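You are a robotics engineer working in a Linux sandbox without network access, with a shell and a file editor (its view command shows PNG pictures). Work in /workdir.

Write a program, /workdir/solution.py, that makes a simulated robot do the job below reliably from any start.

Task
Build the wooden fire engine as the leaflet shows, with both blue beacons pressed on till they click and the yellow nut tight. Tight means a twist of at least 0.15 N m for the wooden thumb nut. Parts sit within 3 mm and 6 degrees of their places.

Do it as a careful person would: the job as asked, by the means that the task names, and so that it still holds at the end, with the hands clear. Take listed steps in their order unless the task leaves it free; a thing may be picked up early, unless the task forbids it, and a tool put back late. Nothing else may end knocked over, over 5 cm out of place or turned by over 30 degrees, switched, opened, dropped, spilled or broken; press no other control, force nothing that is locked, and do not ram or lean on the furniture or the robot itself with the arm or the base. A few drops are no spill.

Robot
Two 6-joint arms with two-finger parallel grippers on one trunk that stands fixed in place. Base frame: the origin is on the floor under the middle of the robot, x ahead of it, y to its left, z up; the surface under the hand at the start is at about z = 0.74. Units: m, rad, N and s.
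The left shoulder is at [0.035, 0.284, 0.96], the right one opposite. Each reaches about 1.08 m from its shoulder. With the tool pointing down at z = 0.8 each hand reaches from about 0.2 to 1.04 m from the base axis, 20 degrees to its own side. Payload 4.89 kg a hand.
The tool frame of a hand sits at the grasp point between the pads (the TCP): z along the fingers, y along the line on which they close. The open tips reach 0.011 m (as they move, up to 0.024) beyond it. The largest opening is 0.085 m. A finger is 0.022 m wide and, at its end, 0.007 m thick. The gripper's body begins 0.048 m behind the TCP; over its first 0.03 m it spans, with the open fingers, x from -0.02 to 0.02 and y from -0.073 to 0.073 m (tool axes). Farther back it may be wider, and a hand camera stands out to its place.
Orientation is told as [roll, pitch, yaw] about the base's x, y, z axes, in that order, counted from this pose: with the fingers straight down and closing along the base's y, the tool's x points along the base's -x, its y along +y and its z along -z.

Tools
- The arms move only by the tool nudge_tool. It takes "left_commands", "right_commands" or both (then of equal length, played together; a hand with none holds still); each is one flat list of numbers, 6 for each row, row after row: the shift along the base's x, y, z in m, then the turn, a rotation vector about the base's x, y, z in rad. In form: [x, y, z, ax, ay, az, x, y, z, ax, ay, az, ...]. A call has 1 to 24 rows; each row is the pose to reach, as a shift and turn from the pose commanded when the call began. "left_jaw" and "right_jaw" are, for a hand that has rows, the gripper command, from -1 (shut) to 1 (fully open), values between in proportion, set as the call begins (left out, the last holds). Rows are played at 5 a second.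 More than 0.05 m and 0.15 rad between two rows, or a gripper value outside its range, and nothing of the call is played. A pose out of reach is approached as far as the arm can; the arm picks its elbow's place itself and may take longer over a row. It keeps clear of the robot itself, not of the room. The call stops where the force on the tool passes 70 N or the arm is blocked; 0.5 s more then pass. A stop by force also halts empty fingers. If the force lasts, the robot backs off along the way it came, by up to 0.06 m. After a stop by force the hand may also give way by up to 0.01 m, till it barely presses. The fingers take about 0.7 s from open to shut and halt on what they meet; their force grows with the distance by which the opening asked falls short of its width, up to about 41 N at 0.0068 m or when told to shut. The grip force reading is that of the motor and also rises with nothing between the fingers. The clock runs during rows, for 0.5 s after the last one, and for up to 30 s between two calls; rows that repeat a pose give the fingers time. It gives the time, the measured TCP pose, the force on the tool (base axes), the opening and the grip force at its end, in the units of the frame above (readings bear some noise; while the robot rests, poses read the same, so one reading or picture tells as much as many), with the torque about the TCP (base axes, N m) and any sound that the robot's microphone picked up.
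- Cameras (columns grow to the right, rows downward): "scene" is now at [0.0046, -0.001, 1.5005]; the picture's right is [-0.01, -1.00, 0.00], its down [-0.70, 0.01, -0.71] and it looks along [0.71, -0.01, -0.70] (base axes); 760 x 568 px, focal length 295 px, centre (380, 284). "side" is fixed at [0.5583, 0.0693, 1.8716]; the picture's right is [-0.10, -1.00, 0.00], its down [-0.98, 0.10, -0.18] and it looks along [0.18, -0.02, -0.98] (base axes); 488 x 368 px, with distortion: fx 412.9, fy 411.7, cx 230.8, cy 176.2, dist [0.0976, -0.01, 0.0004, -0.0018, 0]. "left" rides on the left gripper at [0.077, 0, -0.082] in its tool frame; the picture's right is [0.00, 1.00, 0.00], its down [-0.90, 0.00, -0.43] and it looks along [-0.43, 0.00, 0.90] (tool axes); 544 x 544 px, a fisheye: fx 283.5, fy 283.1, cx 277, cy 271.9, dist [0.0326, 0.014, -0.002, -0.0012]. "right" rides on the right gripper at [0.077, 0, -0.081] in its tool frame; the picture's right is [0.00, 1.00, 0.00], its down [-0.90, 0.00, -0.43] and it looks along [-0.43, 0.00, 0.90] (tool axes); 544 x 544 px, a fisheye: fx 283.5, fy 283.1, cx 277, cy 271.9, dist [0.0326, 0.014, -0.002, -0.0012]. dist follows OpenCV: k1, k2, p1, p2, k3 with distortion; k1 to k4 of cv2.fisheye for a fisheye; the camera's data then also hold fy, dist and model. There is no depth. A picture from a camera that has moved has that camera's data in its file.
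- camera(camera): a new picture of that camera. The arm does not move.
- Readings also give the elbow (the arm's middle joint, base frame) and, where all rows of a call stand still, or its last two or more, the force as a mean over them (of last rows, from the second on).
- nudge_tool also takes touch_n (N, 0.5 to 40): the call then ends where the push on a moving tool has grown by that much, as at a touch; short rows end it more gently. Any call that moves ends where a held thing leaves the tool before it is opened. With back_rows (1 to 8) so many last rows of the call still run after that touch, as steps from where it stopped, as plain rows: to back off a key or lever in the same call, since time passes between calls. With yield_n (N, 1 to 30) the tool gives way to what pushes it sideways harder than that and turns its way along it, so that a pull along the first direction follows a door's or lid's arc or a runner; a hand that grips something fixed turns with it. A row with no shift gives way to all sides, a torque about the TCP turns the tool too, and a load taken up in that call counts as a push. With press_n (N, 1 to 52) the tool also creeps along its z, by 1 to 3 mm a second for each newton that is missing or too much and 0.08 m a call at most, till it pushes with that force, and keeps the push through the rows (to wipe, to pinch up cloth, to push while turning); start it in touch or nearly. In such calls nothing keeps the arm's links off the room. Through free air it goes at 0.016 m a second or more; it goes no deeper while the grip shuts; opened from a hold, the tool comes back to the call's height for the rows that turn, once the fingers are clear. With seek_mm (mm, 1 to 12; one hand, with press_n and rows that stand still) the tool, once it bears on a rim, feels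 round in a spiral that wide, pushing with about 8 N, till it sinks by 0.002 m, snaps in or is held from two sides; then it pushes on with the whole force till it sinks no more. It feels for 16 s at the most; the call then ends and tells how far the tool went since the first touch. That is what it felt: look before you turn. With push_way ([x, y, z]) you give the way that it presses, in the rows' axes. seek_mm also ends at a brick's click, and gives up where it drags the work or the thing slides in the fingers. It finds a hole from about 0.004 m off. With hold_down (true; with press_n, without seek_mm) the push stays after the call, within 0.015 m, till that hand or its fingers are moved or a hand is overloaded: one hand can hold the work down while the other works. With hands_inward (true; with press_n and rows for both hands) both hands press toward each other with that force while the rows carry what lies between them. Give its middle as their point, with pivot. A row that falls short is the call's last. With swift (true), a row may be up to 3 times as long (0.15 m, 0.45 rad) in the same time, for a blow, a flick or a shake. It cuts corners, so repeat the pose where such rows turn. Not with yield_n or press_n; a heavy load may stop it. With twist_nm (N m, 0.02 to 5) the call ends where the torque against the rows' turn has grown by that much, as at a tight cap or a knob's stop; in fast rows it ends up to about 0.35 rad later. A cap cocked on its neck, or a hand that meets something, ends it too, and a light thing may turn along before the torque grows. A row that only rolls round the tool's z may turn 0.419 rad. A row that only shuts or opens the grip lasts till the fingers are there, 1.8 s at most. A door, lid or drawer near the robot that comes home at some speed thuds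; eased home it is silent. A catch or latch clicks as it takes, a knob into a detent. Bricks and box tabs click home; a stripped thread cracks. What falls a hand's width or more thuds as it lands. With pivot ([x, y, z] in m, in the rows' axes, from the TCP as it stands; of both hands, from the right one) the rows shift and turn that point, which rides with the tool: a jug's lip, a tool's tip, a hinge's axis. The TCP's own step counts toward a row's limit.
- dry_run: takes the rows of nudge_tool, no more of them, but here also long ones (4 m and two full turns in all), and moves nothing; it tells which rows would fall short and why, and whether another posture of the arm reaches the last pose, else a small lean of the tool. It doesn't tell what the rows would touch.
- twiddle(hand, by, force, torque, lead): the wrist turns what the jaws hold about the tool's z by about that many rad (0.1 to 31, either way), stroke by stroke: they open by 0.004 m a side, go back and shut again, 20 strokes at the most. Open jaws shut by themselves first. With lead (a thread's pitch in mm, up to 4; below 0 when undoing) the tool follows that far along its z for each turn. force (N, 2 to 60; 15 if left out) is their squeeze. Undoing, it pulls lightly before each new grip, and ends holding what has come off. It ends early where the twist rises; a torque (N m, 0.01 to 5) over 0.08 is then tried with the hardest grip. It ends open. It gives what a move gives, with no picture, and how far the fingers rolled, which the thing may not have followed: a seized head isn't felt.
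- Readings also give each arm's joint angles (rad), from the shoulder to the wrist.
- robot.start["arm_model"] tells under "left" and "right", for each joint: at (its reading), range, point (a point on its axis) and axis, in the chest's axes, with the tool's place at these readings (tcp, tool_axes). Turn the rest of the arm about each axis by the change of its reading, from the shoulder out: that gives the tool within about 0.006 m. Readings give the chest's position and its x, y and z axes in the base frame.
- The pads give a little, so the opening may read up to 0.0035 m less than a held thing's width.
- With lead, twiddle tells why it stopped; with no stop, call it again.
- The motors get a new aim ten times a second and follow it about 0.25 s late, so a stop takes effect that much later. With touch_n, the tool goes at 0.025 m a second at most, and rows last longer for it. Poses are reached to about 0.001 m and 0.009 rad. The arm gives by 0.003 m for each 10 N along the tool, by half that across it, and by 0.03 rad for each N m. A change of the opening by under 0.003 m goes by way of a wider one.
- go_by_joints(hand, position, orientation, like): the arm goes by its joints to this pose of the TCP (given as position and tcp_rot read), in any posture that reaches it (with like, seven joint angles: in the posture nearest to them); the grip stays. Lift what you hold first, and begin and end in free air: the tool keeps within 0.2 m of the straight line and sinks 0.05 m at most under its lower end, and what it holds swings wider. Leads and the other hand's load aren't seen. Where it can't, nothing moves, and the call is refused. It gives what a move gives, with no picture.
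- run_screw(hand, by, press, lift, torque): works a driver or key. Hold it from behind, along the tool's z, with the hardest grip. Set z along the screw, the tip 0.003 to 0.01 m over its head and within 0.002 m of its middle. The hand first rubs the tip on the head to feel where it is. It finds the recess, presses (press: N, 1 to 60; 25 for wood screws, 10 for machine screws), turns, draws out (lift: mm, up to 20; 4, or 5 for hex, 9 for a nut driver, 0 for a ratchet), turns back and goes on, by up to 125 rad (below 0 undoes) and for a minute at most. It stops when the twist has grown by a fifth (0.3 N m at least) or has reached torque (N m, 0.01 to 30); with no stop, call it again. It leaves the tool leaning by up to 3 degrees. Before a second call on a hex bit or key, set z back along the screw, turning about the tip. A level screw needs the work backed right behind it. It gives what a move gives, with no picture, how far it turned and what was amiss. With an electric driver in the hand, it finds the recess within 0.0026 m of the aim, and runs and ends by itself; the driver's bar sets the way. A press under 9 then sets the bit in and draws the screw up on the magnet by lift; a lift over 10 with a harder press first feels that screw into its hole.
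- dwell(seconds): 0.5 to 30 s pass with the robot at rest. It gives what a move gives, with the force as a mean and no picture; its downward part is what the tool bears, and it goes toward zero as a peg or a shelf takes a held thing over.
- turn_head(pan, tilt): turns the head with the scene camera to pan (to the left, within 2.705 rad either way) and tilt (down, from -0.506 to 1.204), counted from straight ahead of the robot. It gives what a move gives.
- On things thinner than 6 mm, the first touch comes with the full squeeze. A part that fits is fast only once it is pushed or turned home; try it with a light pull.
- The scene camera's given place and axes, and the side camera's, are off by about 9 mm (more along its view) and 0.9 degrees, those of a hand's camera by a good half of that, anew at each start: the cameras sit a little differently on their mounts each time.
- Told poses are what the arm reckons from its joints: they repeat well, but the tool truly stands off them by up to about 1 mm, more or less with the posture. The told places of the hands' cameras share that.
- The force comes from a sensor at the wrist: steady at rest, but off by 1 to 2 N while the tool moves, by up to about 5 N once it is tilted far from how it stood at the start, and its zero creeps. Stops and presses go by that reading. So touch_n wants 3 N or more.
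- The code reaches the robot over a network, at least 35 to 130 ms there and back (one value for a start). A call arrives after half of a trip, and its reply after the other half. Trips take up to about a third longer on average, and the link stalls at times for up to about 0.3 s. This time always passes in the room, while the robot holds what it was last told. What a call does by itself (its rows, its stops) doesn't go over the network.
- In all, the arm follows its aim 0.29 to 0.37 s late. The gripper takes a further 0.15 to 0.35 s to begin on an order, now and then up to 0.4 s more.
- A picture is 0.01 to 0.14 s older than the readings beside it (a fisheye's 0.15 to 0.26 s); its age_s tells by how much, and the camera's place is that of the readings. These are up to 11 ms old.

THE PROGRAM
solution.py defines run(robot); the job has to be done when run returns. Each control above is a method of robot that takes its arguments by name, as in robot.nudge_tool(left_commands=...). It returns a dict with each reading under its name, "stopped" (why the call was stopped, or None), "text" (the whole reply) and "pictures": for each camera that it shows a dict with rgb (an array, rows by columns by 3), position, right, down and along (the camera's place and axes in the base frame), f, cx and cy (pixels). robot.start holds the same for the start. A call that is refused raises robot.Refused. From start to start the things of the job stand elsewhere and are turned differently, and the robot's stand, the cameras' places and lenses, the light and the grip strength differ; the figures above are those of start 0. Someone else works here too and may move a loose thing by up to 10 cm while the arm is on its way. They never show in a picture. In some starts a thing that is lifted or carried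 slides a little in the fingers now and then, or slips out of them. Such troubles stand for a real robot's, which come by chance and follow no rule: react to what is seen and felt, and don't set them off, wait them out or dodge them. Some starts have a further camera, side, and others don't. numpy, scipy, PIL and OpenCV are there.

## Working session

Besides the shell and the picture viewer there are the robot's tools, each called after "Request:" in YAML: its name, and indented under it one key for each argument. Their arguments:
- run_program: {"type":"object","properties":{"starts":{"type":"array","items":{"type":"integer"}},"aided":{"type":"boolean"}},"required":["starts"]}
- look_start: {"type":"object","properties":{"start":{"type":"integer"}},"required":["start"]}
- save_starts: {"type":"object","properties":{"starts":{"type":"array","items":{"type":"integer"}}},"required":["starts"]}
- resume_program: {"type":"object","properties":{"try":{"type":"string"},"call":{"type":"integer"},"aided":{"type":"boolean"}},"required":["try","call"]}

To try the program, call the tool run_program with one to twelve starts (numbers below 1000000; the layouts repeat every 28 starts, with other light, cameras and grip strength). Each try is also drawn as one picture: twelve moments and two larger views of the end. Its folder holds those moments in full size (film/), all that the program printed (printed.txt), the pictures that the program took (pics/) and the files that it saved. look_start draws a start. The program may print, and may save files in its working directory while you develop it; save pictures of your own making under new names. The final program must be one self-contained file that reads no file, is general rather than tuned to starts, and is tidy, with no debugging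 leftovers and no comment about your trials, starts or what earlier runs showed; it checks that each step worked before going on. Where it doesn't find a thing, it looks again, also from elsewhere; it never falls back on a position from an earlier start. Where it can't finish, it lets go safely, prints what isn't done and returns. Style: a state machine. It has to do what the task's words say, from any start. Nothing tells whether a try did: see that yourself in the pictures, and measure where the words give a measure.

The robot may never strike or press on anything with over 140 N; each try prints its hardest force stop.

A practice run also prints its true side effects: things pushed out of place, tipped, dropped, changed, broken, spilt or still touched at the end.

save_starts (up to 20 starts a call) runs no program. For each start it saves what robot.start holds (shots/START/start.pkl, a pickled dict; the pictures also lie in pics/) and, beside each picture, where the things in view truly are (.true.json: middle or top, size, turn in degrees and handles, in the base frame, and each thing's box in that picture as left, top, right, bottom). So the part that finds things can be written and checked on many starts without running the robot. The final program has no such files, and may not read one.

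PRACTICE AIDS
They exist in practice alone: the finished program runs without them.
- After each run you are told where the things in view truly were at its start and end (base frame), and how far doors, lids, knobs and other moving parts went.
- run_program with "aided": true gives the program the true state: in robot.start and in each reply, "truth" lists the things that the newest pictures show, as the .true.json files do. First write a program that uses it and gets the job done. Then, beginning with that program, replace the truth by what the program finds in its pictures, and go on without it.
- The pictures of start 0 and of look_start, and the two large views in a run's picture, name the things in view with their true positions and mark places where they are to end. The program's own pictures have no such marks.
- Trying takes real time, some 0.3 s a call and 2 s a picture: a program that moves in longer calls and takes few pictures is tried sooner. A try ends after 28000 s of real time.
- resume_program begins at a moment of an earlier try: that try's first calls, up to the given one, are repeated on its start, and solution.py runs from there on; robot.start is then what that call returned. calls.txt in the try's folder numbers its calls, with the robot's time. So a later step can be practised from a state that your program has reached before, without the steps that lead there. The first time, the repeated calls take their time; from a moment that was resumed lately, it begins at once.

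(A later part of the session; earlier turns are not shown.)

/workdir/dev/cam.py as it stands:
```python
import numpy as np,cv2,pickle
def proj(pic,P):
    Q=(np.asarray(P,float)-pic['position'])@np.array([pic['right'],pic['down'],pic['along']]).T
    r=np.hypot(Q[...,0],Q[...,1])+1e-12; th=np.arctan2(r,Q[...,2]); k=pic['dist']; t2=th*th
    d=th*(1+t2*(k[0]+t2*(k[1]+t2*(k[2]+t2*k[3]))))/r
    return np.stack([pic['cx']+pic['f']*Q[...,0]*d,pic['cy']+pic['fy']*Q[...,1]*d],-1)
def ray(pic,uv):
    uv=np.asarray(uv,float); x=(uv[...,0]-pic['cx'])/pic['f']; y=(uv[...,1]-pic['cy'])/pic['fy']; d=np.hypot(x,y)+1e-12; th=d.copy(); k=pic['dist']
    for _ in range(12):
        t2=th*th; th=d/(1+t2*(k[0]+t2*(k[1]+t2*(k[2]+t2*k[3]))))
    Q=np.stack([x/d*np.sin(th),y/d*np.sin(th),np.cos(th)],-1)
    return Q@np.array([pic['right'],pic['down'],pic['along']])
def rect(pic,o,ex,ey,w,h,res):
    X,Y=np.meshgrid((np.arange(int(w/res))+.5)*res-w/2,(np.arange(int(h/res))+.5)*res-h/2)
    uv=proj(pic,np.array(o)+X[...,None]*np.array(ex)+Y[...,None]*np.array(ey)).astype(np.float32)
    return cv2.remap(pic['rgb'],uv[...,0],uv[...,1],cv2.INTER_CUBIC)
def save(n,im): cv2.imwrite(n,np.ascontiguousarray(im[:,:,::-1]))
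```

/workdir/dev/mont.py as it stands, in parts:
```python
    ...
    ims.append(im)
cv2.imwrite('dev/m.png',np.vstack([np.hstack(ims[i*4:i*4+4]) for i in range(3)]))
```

Request:
run_program:
  starts: [29,36,39,40,41,43,47,51,52,55]
  aided: true

```text
start 29: the program ran to its end; ended at 70 s after 39 calls; force stops 0; side effects: none; picture: runs/006_start29/film.png
truly, at the start (base frame, m): fire engine chassis middle [0.865, 0.08, 0.808], turned -90.0 degrees; cab block middle [0.808, 0.303, 0.753], turned -116.0 degrees; cab wall middle [0.696, 0.362, 0.759], turned -107.0 degrees; cab roof middle [0.815, 0.083, 0.745], turned 72.0 degrees; firefighter figure middle [0.694, 0.256, 0.77], turned 108.0 degrees; firefighter figure middle [0.965, -0.052, 0.77], turned 16.0 degrees; water tank block middle [0.939, -0.152, 0.758], turned 41.0 degrees; locker block middle [0.685, -0.128, 0.758], turned 7.0 degrees; deck board middle [0.67, -0.279, 0.745], turned 113.0 degrees; ladder rest middle [1.035, 0.462, 0.747], turned -178.0 degrees; turntable ring middle [0.93, -0.256, 0.747], turned -145.0 degrees; toy ladder middle [0.679, -0.023, 0.746], turned 13.0 degrees; hose reel middle [0.71, 0.167, 0.753], turned -1.0 degrees; blue beacon middle [0.778, 0.545, 0.75], turned -26.0 degrees; blue beacon middle [0.938, 0.245, 0.75], turned 145.0 degrees; wooden thumb nut middle [0.88, 0.487, 0.748], turned 21.0 degrees
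truly, at the end (base frame, m): fire engine chassis middle [0.865, 0.08, 0.808], turned -90.0 degrees; cab block middle [0.808, 0.303, 0.753], turned -116.0 degrees; cab wall middle [0.696, 0.362, 0.759], turned -107.0 degrees; cab roof middle [0.815, 0.083, 0.745], turned 72.0 degrees; firefighter figure middle [0.694, 0.256, 0.77], turned 108.0 degrees; firefighter figure middle [0.965, -0.052, 0.77], turned 16.0 degrees; water tank block middle [0.939, -0.152, 0.758], turned 41.0 degrees; locker block middle [0.685, -0.128, 0.758], turned 7.0 degrees; deck board middle [0.67, -0.279, 0.745], turned 113.0 degrees; ladder rest middle [1.035, 0.462, 0.747], turned -178.0 degrees; turntable ring middle [0.93, -0.256, 0.747], turned -145.0 degrees; toy ladder middle [0.679, -0.023, 0.746], turned 13.0 degrees; hose reel middle [0.71, 0.167, 0.753], turned -1.0 degrees; blue beacon middle [0.778, 0.545, 0.75], turned -26.0 degrees; blue beacon middle [0.938, 0.245, 0.75], turned 145.0 degrees; wooden thumb nut middle [0.88, 0.487, 0.748], turned 21.0 degrees

start 36: the program ran to its end; ended at 70 s after 39 calls; force stops 0; side effects: none; picture: runs/006_start36/film.png
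truly, at the start (base frame, m): fire engine chassis middle [0.865, 0.08, 0.808], turned -90.0 degrees; cab block middle [0.72, 0.32, 0.753], turned -93.0 degrees; cab wall middle [0.832, 0.546, 0.759], turned -152.0 degrees; cab roof middle [0.925, 0.486, 0.745], turned 106.0 degrees; firefighter figure middle [0.791, 0.295, 0.77], turned -114.0 degrees; firefighter figure middle [0.658, -0.213, 0.77], turned 129.0 degrees; water tank block middle [0.957, 0.097, 0.758], turned 67.0 degrees; locker block middle [0.957, -0.355, 0.758], turned 124.0 degrees; deck board middle [0.994, -0.221, 0.745], turned 4.0 degrees; ladder rest middle [0.802, 0.054, 0.747], turned -129.0 degrees; turntable ring middle [0.739, -0.271, 0.747], turned -140.0 degrees; toy ladder middle [0.707, -0.071, 0.746], turned 21.0 degrees; hose reel middle [0.874, -0.211, 0.753], turned 101.0 degrees; blue beacon middle [0.702, 0.068, 0.75], turned 167.0 degrees; blue beacon middle [0.645, 0.206, 0.75], turned 150.0 degrees; wooden thumb nut middle [0.796, 0.36, 0.748], turned -64.0 degrees
truly, at the end (base frame, m): fire engine chassis middle [0.865, 0.08, 0.808], turned -90.0 degrees; cab block middle [0.72, 0.32, 0.753], turned -93.0 degrees; cab wall middle [0.832, 0.546, 0.759], turned -152.0 degrees; cab roof middle [0.925, 0.486, 0.745], turned 106.0 degrees; firefighter figure middle [0.791, 0.295, 0.77], turned -114.0 degrees; firefighter figure middle [0.658, -0.213, 0.77], turned 129.0 degrees; water tank block middle [0.957, 0.097, 0.758], turned 67.0 degrees; locker block middle [0.957, -0.355, 0.758], turned 124.0 degrees; deck board middle [0.994, -0.221, 0.745], turned 4.0 degrees; ladder rest middle [0.802, 0.054, 0.747], turned -129.0 degrees; turntable ring middle [0.739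, -0.271, 0.747], turned -140.0 degrees; toy ladder middle [0.707, -0.071, 0.746], turned 21.0 degrees; hose reel middle [0.874, -0.211, 0.753], turned 101.0 degrees; blue beacon middle [0.702, 0.068, 0.75], turned 167.0 degrees; blue beacon middle [0.645, 0.206, 0.75], turned 150.0 degrees; wooden thumb nut middle [0.796, 0.36, 0.748], turned -64.0 degrees

start 39: the program ran to its end; ended at 68 s after 39 calls; force stops 0; side effects: none; picture: runs/006_start39/film.png
truly, at the start (base frame, m): fire engine chassis middle [0.888, -0.13, 0.808], turned -100.0 degrees; cab block middle [0.775, 0.166, 0.753], turned 170.0 degrees; cab wall middle [0.707, 0.264, 0.759], turned -85.0 degrees; cab roof middle [0.959, 0.218, 0.745], turned 170.0 degrees; firefighter figure middle [0.947, 0.386, 0.77], turned 149.0 degrees; firefighter figure middle [0.783, -0.212, 0.77], turned -122.0 degrees; water tank block middle [0.718, -0.409, 0.758], turned 109.0 degrees; locker block middle [0.832, -0.561, 0.758], turned -23.0 degrees; deck board middle [0.922, -0.404, 0.745], turned -66.0 degrees; ladder rest middle [0.648, 0.131, 0.747], turned 151.0 degrees; turntable ring middle [0.848, -0.065, 0.747], turned -100.0 degrees; toy ladder middle [0.657, -0.089, 0.746], turned -158.0 degrees; hose reel middle [0.743, -0.291, 0.753], turned 130.0 degrees; blue beacon middle [0.977, 0.017, 0.75], turned -115.0 degrees; blue beacon middle [0.71, 0.048, 0.75], turned 27.0 degrees; wooden thumb nut middle [0.88, 0.087, 0.748], turned -59.0 degrees
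truly, at the end (base frame, m): fire engine chassis middle [0.888, -0.13, 0.808], turned -100.0 degrees; cab block middle [0.775, 0.166, 0.753], turned 170.0 degrees; cab wall middle [0.707, 0.264, 0.759], turned -85.0 degrees; cab roof middle [0.959, 0.218, 0.745], turned 170.0 degrees; firefighter figure middle [0.947, 0.386, 0.77], turned 149.0 degrees; firefighter figure middle [0.783, -0.212, 0.77], turned -122.0 degrees; water tank block middle [0.718, -0.409, 0.758], turned 109.0 degrees; locker block middle [0.832, -0.561, 0.758], turned -23.0 degrees; deck board middle [0.922, -0.404, 0.745], turned -66.0 degrees; ladder rest middle [0.648, 0.131, 0.747], turned 151.0 degrees; turntable ring middle [0.848, -0.065, 0.747], turned -100.0 degrees; toy ladder middle [0.657, -0.089, 0.746], turned -158.0 degrees; hose reel middle [0.743, -0.291, 0.753], turned 130.0 degrees; blue beacon middle [0.977, 0.017, 0.75], turned -115.0 degrees; blue beacon middle [0.71, 0.048, 0.75], turned 27.0 degrees; wooden thumb nut middle [0.88, 0.087, 0.748], turned -59.0 degrees

start 40: the program ran to its end; ended at 69 s after 39 calls; force stops 0; side effects: none; picture: runs/006_start40/film.png
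truly, at the start (base frame, m): fire engine chassis middle [0.865, -0.02, 0.808], turned -90.0 degrees; cab block middle [0.731, 0.151, 0.753], turned 133.0 degrees; cab wall middle [0.672, 0.271, 0.759], turned -46.0 degrees; cab roof middle [0.927, 0.203, 0.745], turned 44.0 degrees; firefighter figure middle [1.055, 0.299, 0.77], turned -29.0 degrees; firefighter figure middle [0.873, -0.387, 0.77], turned -142.0 degrees; water tank block middle [0.742, -0.41, 0.758], turned 76.0 degrees; locker block middle [0.719, -0.175, 0.758], turned -56.0 degrees; deck board middle [1.077, -0.342, 0.745], turned 49.0 degrees; ladder rest middle [0.821, 0.325, 0.747], turned 99.0 degrees; turntable ring middle [0.851, -0.2, 0.747], turned -87.0 degrees; toy ladder middle [0.75, -0.022, 0.746], turned 34.0 degrees; hose reel middle [0.798, -0.121, 0.753], turned 69.0 degrees; blue beacon middle [0.668, 0.076, 0.75], turned 122.0 degrees; blue beacon middle [0.634, 0.379, 0.75], turned -156.0 degrees; wooden thumb nut middle [0.988, -0.005, 0.748], turned -155.0 degrees
truly, at the end (base frame, m): fire engine chassis middle [0.865, -0.02, 0.808], turned -90.0 degrees; cab block middle [0.731, 0.151, 0.753], turned 133.0 degrees; cab wall middle [0.672, 0.271, 0.759], turned -46.0 degrees; cab roof middle [0.927, 0.203, 0.745], turned 44.0 degrees; firefighter figure middle [1.055, 0.299, 0.77], turned -29.0 degrees; firefighter figure middle [0.873, -0.387, 0.77], turned -142.0 degrees; water tank block middle [0.742, -0.41, 0.758], turned 76.0 degrees; locker block middle [0.719, -0.175, 0.758], turned -56.0 degrees; deck board middle [1.077, -0.342, 0.745], turned 49.0 degrees; ladder rest middle [0.821, 0.325, 0.747], turned 99.0 degrees; turntable ring middle [0.851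, -0.2, 0.747], turned -87.0 degrees; toy ladder middle [0.75, -0.022, 0.746], turned 34.0 degrees; hose reel middle [0.798, -0.121, 0.753], turned 69.0 degrees; blue beacon middle [0.668, 0.076, 0.75], turned 122.0 degrees; blue beacon middle [0.634, 0.379, 0.75], turned -156.0 degrees; wooden thumb nut middle [0.988, -0.005, 0.748], turned -155.0 degrees

start 41: the program ran to its end; ended at 68 s after 39 calls; force stops 0; side effects: none; picture: runs/006_start41/film.png
truly, at the start (base frame, m): fire engine chassis middle [0.865, -0.02, 0.808], turned -90.0 degrees; cab block middle [0.715, 0.401, 0.753], turned 104.0 degrees; cab wall middle [0.865, 0.211, 0.759], turned 28.0 degrees; cab roof middle [0.703, 0.287, 0.745], turned -63.0 degrees; firefighter figure middle [0.912, 0.285, 0.77], turned -14.0 degrees; firefighter figure middle [0.783, -0.201, 0.77], turned -27.0 degrees; water tank block middle [0.664, -0.286, 0.758], turned -87.0 degrees; locker block middle [0.758, -0.335, 0.758], turned -70.0 degrees; deck board middle [0.943, -0.092, 0.745], turned -92.0 degrees; ladder rest middle [0.681, 0.011, 0.747], turned 128.0 degrees; turntable ring middle [0.721, 0.163, 0.747], turned -79.0 degrees; toy ladder middle [0.77, -0.017, 0.746], turned -95.0 degrees; hose reel middle [0.684, -0.165, 0.753], turned 33.0 degrees; blue beacon middle [0.809, 0.091, 0.75], turned 33.0 degrees; blue beacon middle [0.783, 0.155, 0.75], turned -33.0 degrees; wooden thumb nut middle [0.946, 0.038, 0.748], turned -128.0 degrees
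truly, at the end (base frame, m): fire engine chassis middle [0.865, -0.02, 0.808], turned -90.0 degrees; cab block middle [0.715, 0.401, 0.753], turned 104.0 degrees; cab wall middle [0.865, 0.211, 0.759], turned 28.0 degrees; cab roof middle [0.703, 0.287, 0.745], turned -63.0 degrees; firefighter figure middle [0.912, 0.285, 0.77], turned -14.0 degrees; firefighter figure middle [0.783, -0.201, 0.77], turned -27.0 degrees; water tank block middle [0.664, -0.286, 0.758], turned -87.0 degrees; locker block middle [0.758, -0.335, 0.758], turned -70.0 degrees; deck board middle [0.943, -0.092, 0.745], turned -92.0 degrees; ladder rest middle [0.681, 0.011, 0.747], turned 128.0 degrees; turntable ring middle [0.721, 0.163, 0.747], turned -79.0 degrees; toy ladder middle [0.77, -0.017, 0.746], turned -95.0 degrees; hose reel middle [0.684, -0.165, 0.753], turned 33.0 degrees; blue beacon middle [0.809, 0.091, 0.75], turned 33.0 degrees; blue beacon middle [0.783, 0.155, 0.75], turned -33.0 degrees; wooden thumb nut middle [0.946, 0.038, 0.748], turned -128.0 degrees

start 43: the program ran to its end; ended at 69 s after 39 calls; force stops 0; side effects: none; picture: runs/006_start43/film.png
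truly, at the start (base frame, m): fire engine chassis middle [0.865, 0.03, 0.808], turned -90.0 degrees; cab block middle [0.633, 0.272, 0.753], turned 80.0 degrees; cab wall middle [0.762, 0.382, 0.759], turned 152.0 degrees; cab roof middle [0.974, 0.219, 0.745], turned 17.0 degrees; firefighter figure middle [0.731, 0.22, 0.77], turned 36.0 degrees; firefighter figure middle [0.788, -0.243, 0.77], turned -53.0 degrees; water tank block middle [0.67, 0.091, 0.758], turned -108.0 degrees; locker block middle [0.872, -0.255, 0.758], turned -31.0 degrees; deck board middle [0.968, -0.15, 0.745], turned 92.0 degrees; ladder rest middle [0.86, 0.252, 0.747], turned 155.0 degrees; turntable ring middle [0.978, -0.389, 0.747], turned -109.0 degrees; toy ladder middle [0.778, -0.058, 0.746], turned -87.0 degrees; hose reel middle [0.665, -0.212, 0.753], turned 54.0 degrees; blue beacon middle [0.835, 0.398, 0.75], turned -50.0 degrees; blue beacon middle [1.068, 0.342, 0.75], turned -99.0 degrees; wooden thumb nut middle [0.691, 0.17, 0.748], turned 164.0 degrees
truly, at the end (base frame, m): fire engine chassis middle [0.865, 0.03, 0.808], turned -90.0 degrees; cab block middle [0.633, 0.272, 0.753], turned 80.0 degrees; cab wall middle [0.762, 0.382, 0.759], turned 152.0 degrees; cab roof middle [0.974, 0.219, 0.745], turned 17.0 degrees; firefighter figure middle [0.731, 0.22, 0.77], turned 36.0 degrees; firefighter figure middle [0.788, -0.243, 0.77], turned -53.0 degrees; water tank block middle [0.67, 0.091, 0.758], turned -108.0 degrees; locker block middle [0.872, -0.255, 0.758], turned -31.0 degrees; deck board middle [0.968, -0.15, 0.745], turned 92.0 degrees; ladder rest middle [0.86, 0.252, 0.747], turned 155.0 degrees; turntable ring middle [0.978, -0.389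, 0.747], turned -109.0 degrees; toy ladder middle [0.778, -0.058, 0.746], turned -87.0 degrees; hose reel middle [0.665, -0.212, 0.753], turned 54.0 degrees; blue beacon middle [0.835, 0.398, 0.75], turned -50.0 degrees; blue beacon middle [1.068, 0.342, 0.75], turned -99.0 degrees; wooden thumb nut middle [0.691, 0.17, 0.748], turned 164.0 degrees

start 47: the program ran to its end; ended at 70 s after 39 calls; force stops 0; side effects: none; picture: runs/006_start47/film.png
truly, at the start (base frame, m): fire engine chassis middle [0.865, -0.12, 0.808], turned -90.0 degrees; cab block middle [0.676, 0.059, 0.753], turned -102.0 degrees; cab wall middle [0.96, 0.297, 0.759], turned 118.0 degrees; cab roof middle [0.853, 0.24, 0.745], turned 174.0 degrees; firefighter figure middle [1.009, -0.1, 0.77], turned -156.0 degrees; firefighter figure middle [0.629, -0.208, 0.77], turned -137.0 degrees; water tank block middle [0.971, -0.279, 0.758], turned -114.0 degrees; locker block middle [0.726, -0.416, 0.758], turned 17.0 degrees; deck board middle [0.935, -0.451, 0.745], turned -101.0 degrees; ladder rest middle [0.838, 0.169, 0.747], turned -92.0 degrees; turntable ring middle [0.674, -0.284, 0.747], turned -10.0 degrees; toy ladder middle [0.777, -0.05, 0.746], turned 176.0 degrees; hose reel middle [0.742, -0.256, 0.753], turned -109.0 degrees; blue beacon middle [0.793, -0.138, 0.75], turned -45.0 degrees; blue beacon middle [0.835, 0.364, 0.75], turned 59.0 degrees; wooden thumb nut middle [0.796, 0.031, 0.748], turned 1.0 degrees
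truly, at the end (base frame, m): fire engine chassis middle [0.865, -0.12, 0.808], turned -90.0 degrees; cab block middle [0.676, 0.059, 0.753], turned -102.0 degrees; cab wall middle [0.96, 0.297, 0.759], turned 118.0 degrees; cab roof middle [0.853, 0.24, 0.745], turned 174.0 degrees; firefighter figure middle [1.009, -0.1, 0.77], turned -156.0 degrees; firefighter figure middle [0.629, -0.208, 0.77], turned -137.0 degrees; water tank block middle [0.971, -0.279, 0.758], turned -114.0 degrees; locker block middle [0.726, -0.416, 0.758], turned 17.0 degrees; deck board middle [0.935, -0.451, 0.745], turned -101.0 degrees; ladder rest middle [0.838, 0.169, 0.747], turned -92.0 degrees; turntable ring middle [0.674, -0.284, 0.747], turned -10.0 degrees; toy ladder middle [0.777, -0.05, 0.746], turned 176.0 degrees; hose reel middle [0.742, -0.256, 0.753], turned -109.0 degrees; blue beacon middle [0.793, -0.138, 0.75], turned -45.0 degrees; blue beacon middle [0.835, 0.364, 0.75], turned 59.0 degrees; wooden thumb nut middle [0.796, 0.031, 0.748], turned 1.0 degrees

start 51: the program ran to its end; ended at 70 s after 39 calls; force stops 0; side effects: none; picture: runs/006_start51/film.png
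truly, at the start (base frame, m): fire engine chassis middle [0.863, 0.104, 0.808], turned -92.0 degrees; cab block middle [0.987, 0.396, 0.753], turned -45.0 degrees; cab wall middle [0.89, 0.433, 0.759], turned 82.0 degrees; cab roof middle [0.667, 0.438, 0.745], turned -136.0 degrees; firefighter figure middle [0.975, 0.13, 0.77], turned -66.0 degrees; firefighter figure middle [0.611, 0.126, 0.77], turned -51.0 degrees; water tank block middle [0.964, 0.023, 0.758], turned 74.0 degrees; locker block middle [0.8, -0.168, 0.758], turned 85.0 degrees; deck board middle [0.917, -0.25, 0.745], turned 62.0 degrees; ladder rest middle [0.648, 0.277, 0.747], turned -68.0 degrees; turntable ring middle [0.81, 0.091, 0.747], turned -79.0 degrees; toy ladder middle [0.658, -0.051, 0.746], turned -117.0 degrees; hose reel middle [0.767, -0.256, 0.753], turned 42.0 degrees; blue beacon middle [0.753, 0.052, 0.75], turned 157.0 degrees; blue beacon middle [0.803, 0.345, 0.75], turned 142.0 degrees; wooden thumb nut middle [0.683, 0.186, 0.748], turned 62.0 degrees
truly, at the end (base frame, m): fire engine chassis middle [0.863, 0.104, 0.808], turned -92.0 degrees; cab block middle [0.987, 0.396, 0.753], turned -45.0 degrees; cab wall middle [0.89, 0.433, 0.759], turned 82.0 degrees; cab roof middle [0.667, 0.438, 0.745], turned -136.0 degrees; firefighter figure middle [0.975, 0.13, 0.77], turned -66.0 degrees; firefighter figure middle [0.611, 0.126, 0.77], turned -51.0 degrees; water tank block middle [0.964, 0.023, 0.758], turned 74.0 degrees; locker block middle [0.8, -0.168, 0.758], turned 85.0 degrees; deck board middle [0.917, -0.25, 0.745], turned 62.0 degrees; ladder rest middle [0.648, 0.277, 0.747], turned -68.0 degrees; turntable ring middle [0.81, 0.091, 0.747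], turned -79.0 degrees; toy ladder middle [0.658, -0.051, 0.746], turned -117.0 degrees; hose reel middle [0.767, -0.256, 0.753], turned 42.0 degrees; blue beacon middle [0.753, 0.052, 0.75], turned 157.0 degrees; blue beacon middle [0.803, 0.345, 0.75], turned 142.0 degrees; wooden thumb nut middle [0.683, 0.186, 0.748], turned 62.0 degrees

start 52: the program ran to its end; ended at 66 s after 39 calls; force stops 0; side effects: none; picture: runs/006_start52/film.png
truly, at the start (base frame, m): fire engine chassis middle [0.84, -0.055, 0.808], turned -88.0 degrees; cab block middle [0.745, -0.113, 0.753], turned -19.0 degrees; cab wall middle [0.728, 0.09, 0.759], turned 15.0 degrees; cab roof middle [0.925, 0.32, 0.745], turned -3.0 degrees; firefighter figure middle [0.666, 0.124, 0.77], turned 47.0 degrees; firefighter figure middle [0.971, 0.054, 0.77], turned -112.0 degrees; water tank block middle [0.927, -0.289, 0.758], turned 28.0 degrees; locker block middle [0.834, -0.433, 0.758], turned -22.0 degrees; deck board middle [0.752, -0.214, 0.745], turned 170.0 degrees; ladder rest middle [0.842, 0.443, 0.747], turned 77.0 degrees; turntable ring middle [0.633, -0.033, 0.747], turned 170.0 degrees; toy ladder middle [0.688, -0.309, 0.746], turned 177.0 degrees; hose reel middle [1.024, -0.429, 0.753], turned 169.0 degrees; blue beacon middle [0.77, 0.163, 0.75], turned 20.0 degrees; blue beacon middle [0.848, 0.288, 0.75], turned -127.0 degrees; wooden thumb nut middle [0.859, 0.136, 0.748], turned -98.0 degrees
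truly, at the end (base frame, m): fire engine chassis middle [0.84, -0.055, 0.808], turned -88.0 degrees; cab block middle [0.745, -0.113, 0.753], turned -19.0 degrees; cab wall middle [0.728, 0.09, 0.759], turned 15.0 degrees; cab roof middle [0.925, 0.32, 0.745], turned -3.0 degrees; firefighter figure middle [0.666, 0.124, 0.77], turned 47.0 degrees; firefighter figure middle [0.971, 0.054, 0.77], turned -112.0 degrees; water tank block middle [0.927, -0.289, 0.758], turned 28.0 degrees; locker block middle [0.834, -0.433, 0.758], turned -22.0 degrees; deck board middle [0.752, -0.214, 0.745], turned 170.0 degrees; ladder rest middle [0.842, 0.443, 0.747], turned 77.0 degrees; turntable ring middle [0.633, -0.033, 0.747], turned 170.0 degrees; toy ladder middle [0.688, -0.309, 0.746], turned 177.0 degrees; hose reel middle [1.024, -0.429, 0.753], turned 169.0 degrees; blue beacon middle [0.77, 0.163, 0.75], turned 20.0 degrees; blue beacon middle [0.848, 0.288, 0.75], turned -127.0 degrees; wooden thumb nut middle [0.859, 0.136, 0.748], turned -98.0 degrees

start 55: the program ran to its end; ended at 70 s after 39 calls; force stops 0; side effects: none; picture: runs/006_start55/film.png
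truly, at the start (base frame, m): fire engine chassis middle [0.814, -0.041, 0.808], turned -75.0 degrees; cab block middle [1.006, 0.282, 0.753], turned 37.0 degrees; cab wall middle [0.876, 0.41, 0.759], turned 30.0 degrees; cab roof middle [0.833, 0.187, 0.745], turned 131.0 degrees; firefighter figure middle [0.647, 0.197, 0.77], turned -104.0 degrees; firefighter figure middle [0.751, -0.274, 0.77], turned 121.0 degrees; water tank block middle [0.681, -0.428, 0.758], turned -59.0 degrees; locker block middle [0.944, -0.144, 0.758], turned -47.0 degrees; deck board middle [0.912, -0.404, 0.745], turned -63.0 degrees; ladder rest middle [0.697, -0.049, 0.747], turned 58.0 degrees; turntable ring middle [0.688, -0.226, 0.747], turned 15.0 degrees; toy ladder middle [0.864, 0.048, 0.746], turned 78.0 degrees; hose reel middle [0.893, -0.233, 0.753], turned -102.0 degrees; blue beacon middle [0.881, 0.273, 0.75], turned -148.0 degrees; blue beacon middle [0.693, 0.135, 0.75], turned -31.0 degrees; wooden thumb nut middle [1.095, 0.28, 0.748], turned 40.0 degrees
truly, at the end (base frame, m): fire engine chassis middle [0.814, -0.041, 0.808], turned -75.0 degrees; cab block middle [1.006, 0.282, 0.753], turned 37.0 degrees; cab wall middle [0.876, 0.41, 0.759], turned 30.0 degrees; cab roof middle [0.833, 0.187, 0.745], turned 131.0 degrees; firefighter figure middle [0.647, 0.197, 0.77], turned -104.0 degrees; firefighter figure middle [0.751, -0.274, 0.77], turned 121.0 degrees; water tank block middle [0.681, -0.428, 0.758], turned -59.0 degrees; locker block middle [0.944, -0.144, 0.758], turned -47.0 degrees; deck board middle [0.912, -0.404, 0.745], turned -63.0 degrees; ladder rest middle [0.697, -0.049, 0.747], turned 58.0 degrees; turntable ring middle [0.688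, -0.226, 0.747], turned 15.0 degrees; toy ladder middle [0.864, 0.048, 0.746], turned 78.0 degrees; hose reel middle [0.893, -0.233, 0.753], turned -102.0 degrees; blue beacon middle [0.881, 0.273, 0.75], turned -148.0 degrees; blue beacon middle [0.693, 0.135, 0.75], turned -31.0 degrees; wooden thumb nut middle [1.095, 0.28, 0.748], turned 40.0 degrees
```

```bash
cd /workdir
cat > dev/t.py <<'E'
from cam import *
import glob
A=[]
for f in glob.glob('runs/00[46]*/shots.pkl'):
    S=pickle.load(open(f,'rb')); T=S[0]['truth'] if '006' in f else S[-1]['truth']
    A+=[(s['pic'],T) for s in S]
def views(name,k,w,res,off=(0,0,0)):
    C=[]
    for p,T in A:
        for t in T:
            if t['name']!=name: continue
            a=np.radians(t['yaw']); R=np.array([[np.cos(a),-np.sin(a),0],[np.sin(a),np.cos(a),0],[0,0,1]])
            c=np.array(t['centre'])+R@off; uv=proj(p,c); d=p['position']-c; n=np.linalg.norm(d)
            ok=(30<uv[0]<514 and 60<uv[1]<310) or (200<uv[0]<350 and 20<uv[1]<440)
            C.append((ok*np.hypot(d[0],d[1])/n**2,c,p))
    C.sort(key=lambda x:-x[0]); out=[]
    for _,c,p in C[:k]:
        d=c-p['position']; n=np.linalg.norm(d); d/=n; ex=np.cross(d,[0,0,1]); ex/=np.linalg.norm(ex)
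        im=rect(p,c,ex,np.cross(d,ex),w,w,res); im=(255*(im/255.)**0.7).astype(np.uint8)
        cv2.putText(im,'el %.0f d %.0f'%(np.degrees(np.arcsin(-d[2])),n*1000),(3,15),0,0.5,(0,255,0)); out.append(im)
    return np.hstack(out)
save('dev/m.png',np.vstack([views('firefighter figure',4,0.08,0.0002),views('blue beacon',4,0.04,0.0001),np.hstack([views('fire engine chassis',2,0.06,0.00015,(0.0615,0,0.04)),views('fire engine chassis',2,0.06,0.00015,(-0.0885,0,0.04))])]))
E
python3 dev/t.py
```

```text
(no output)
```

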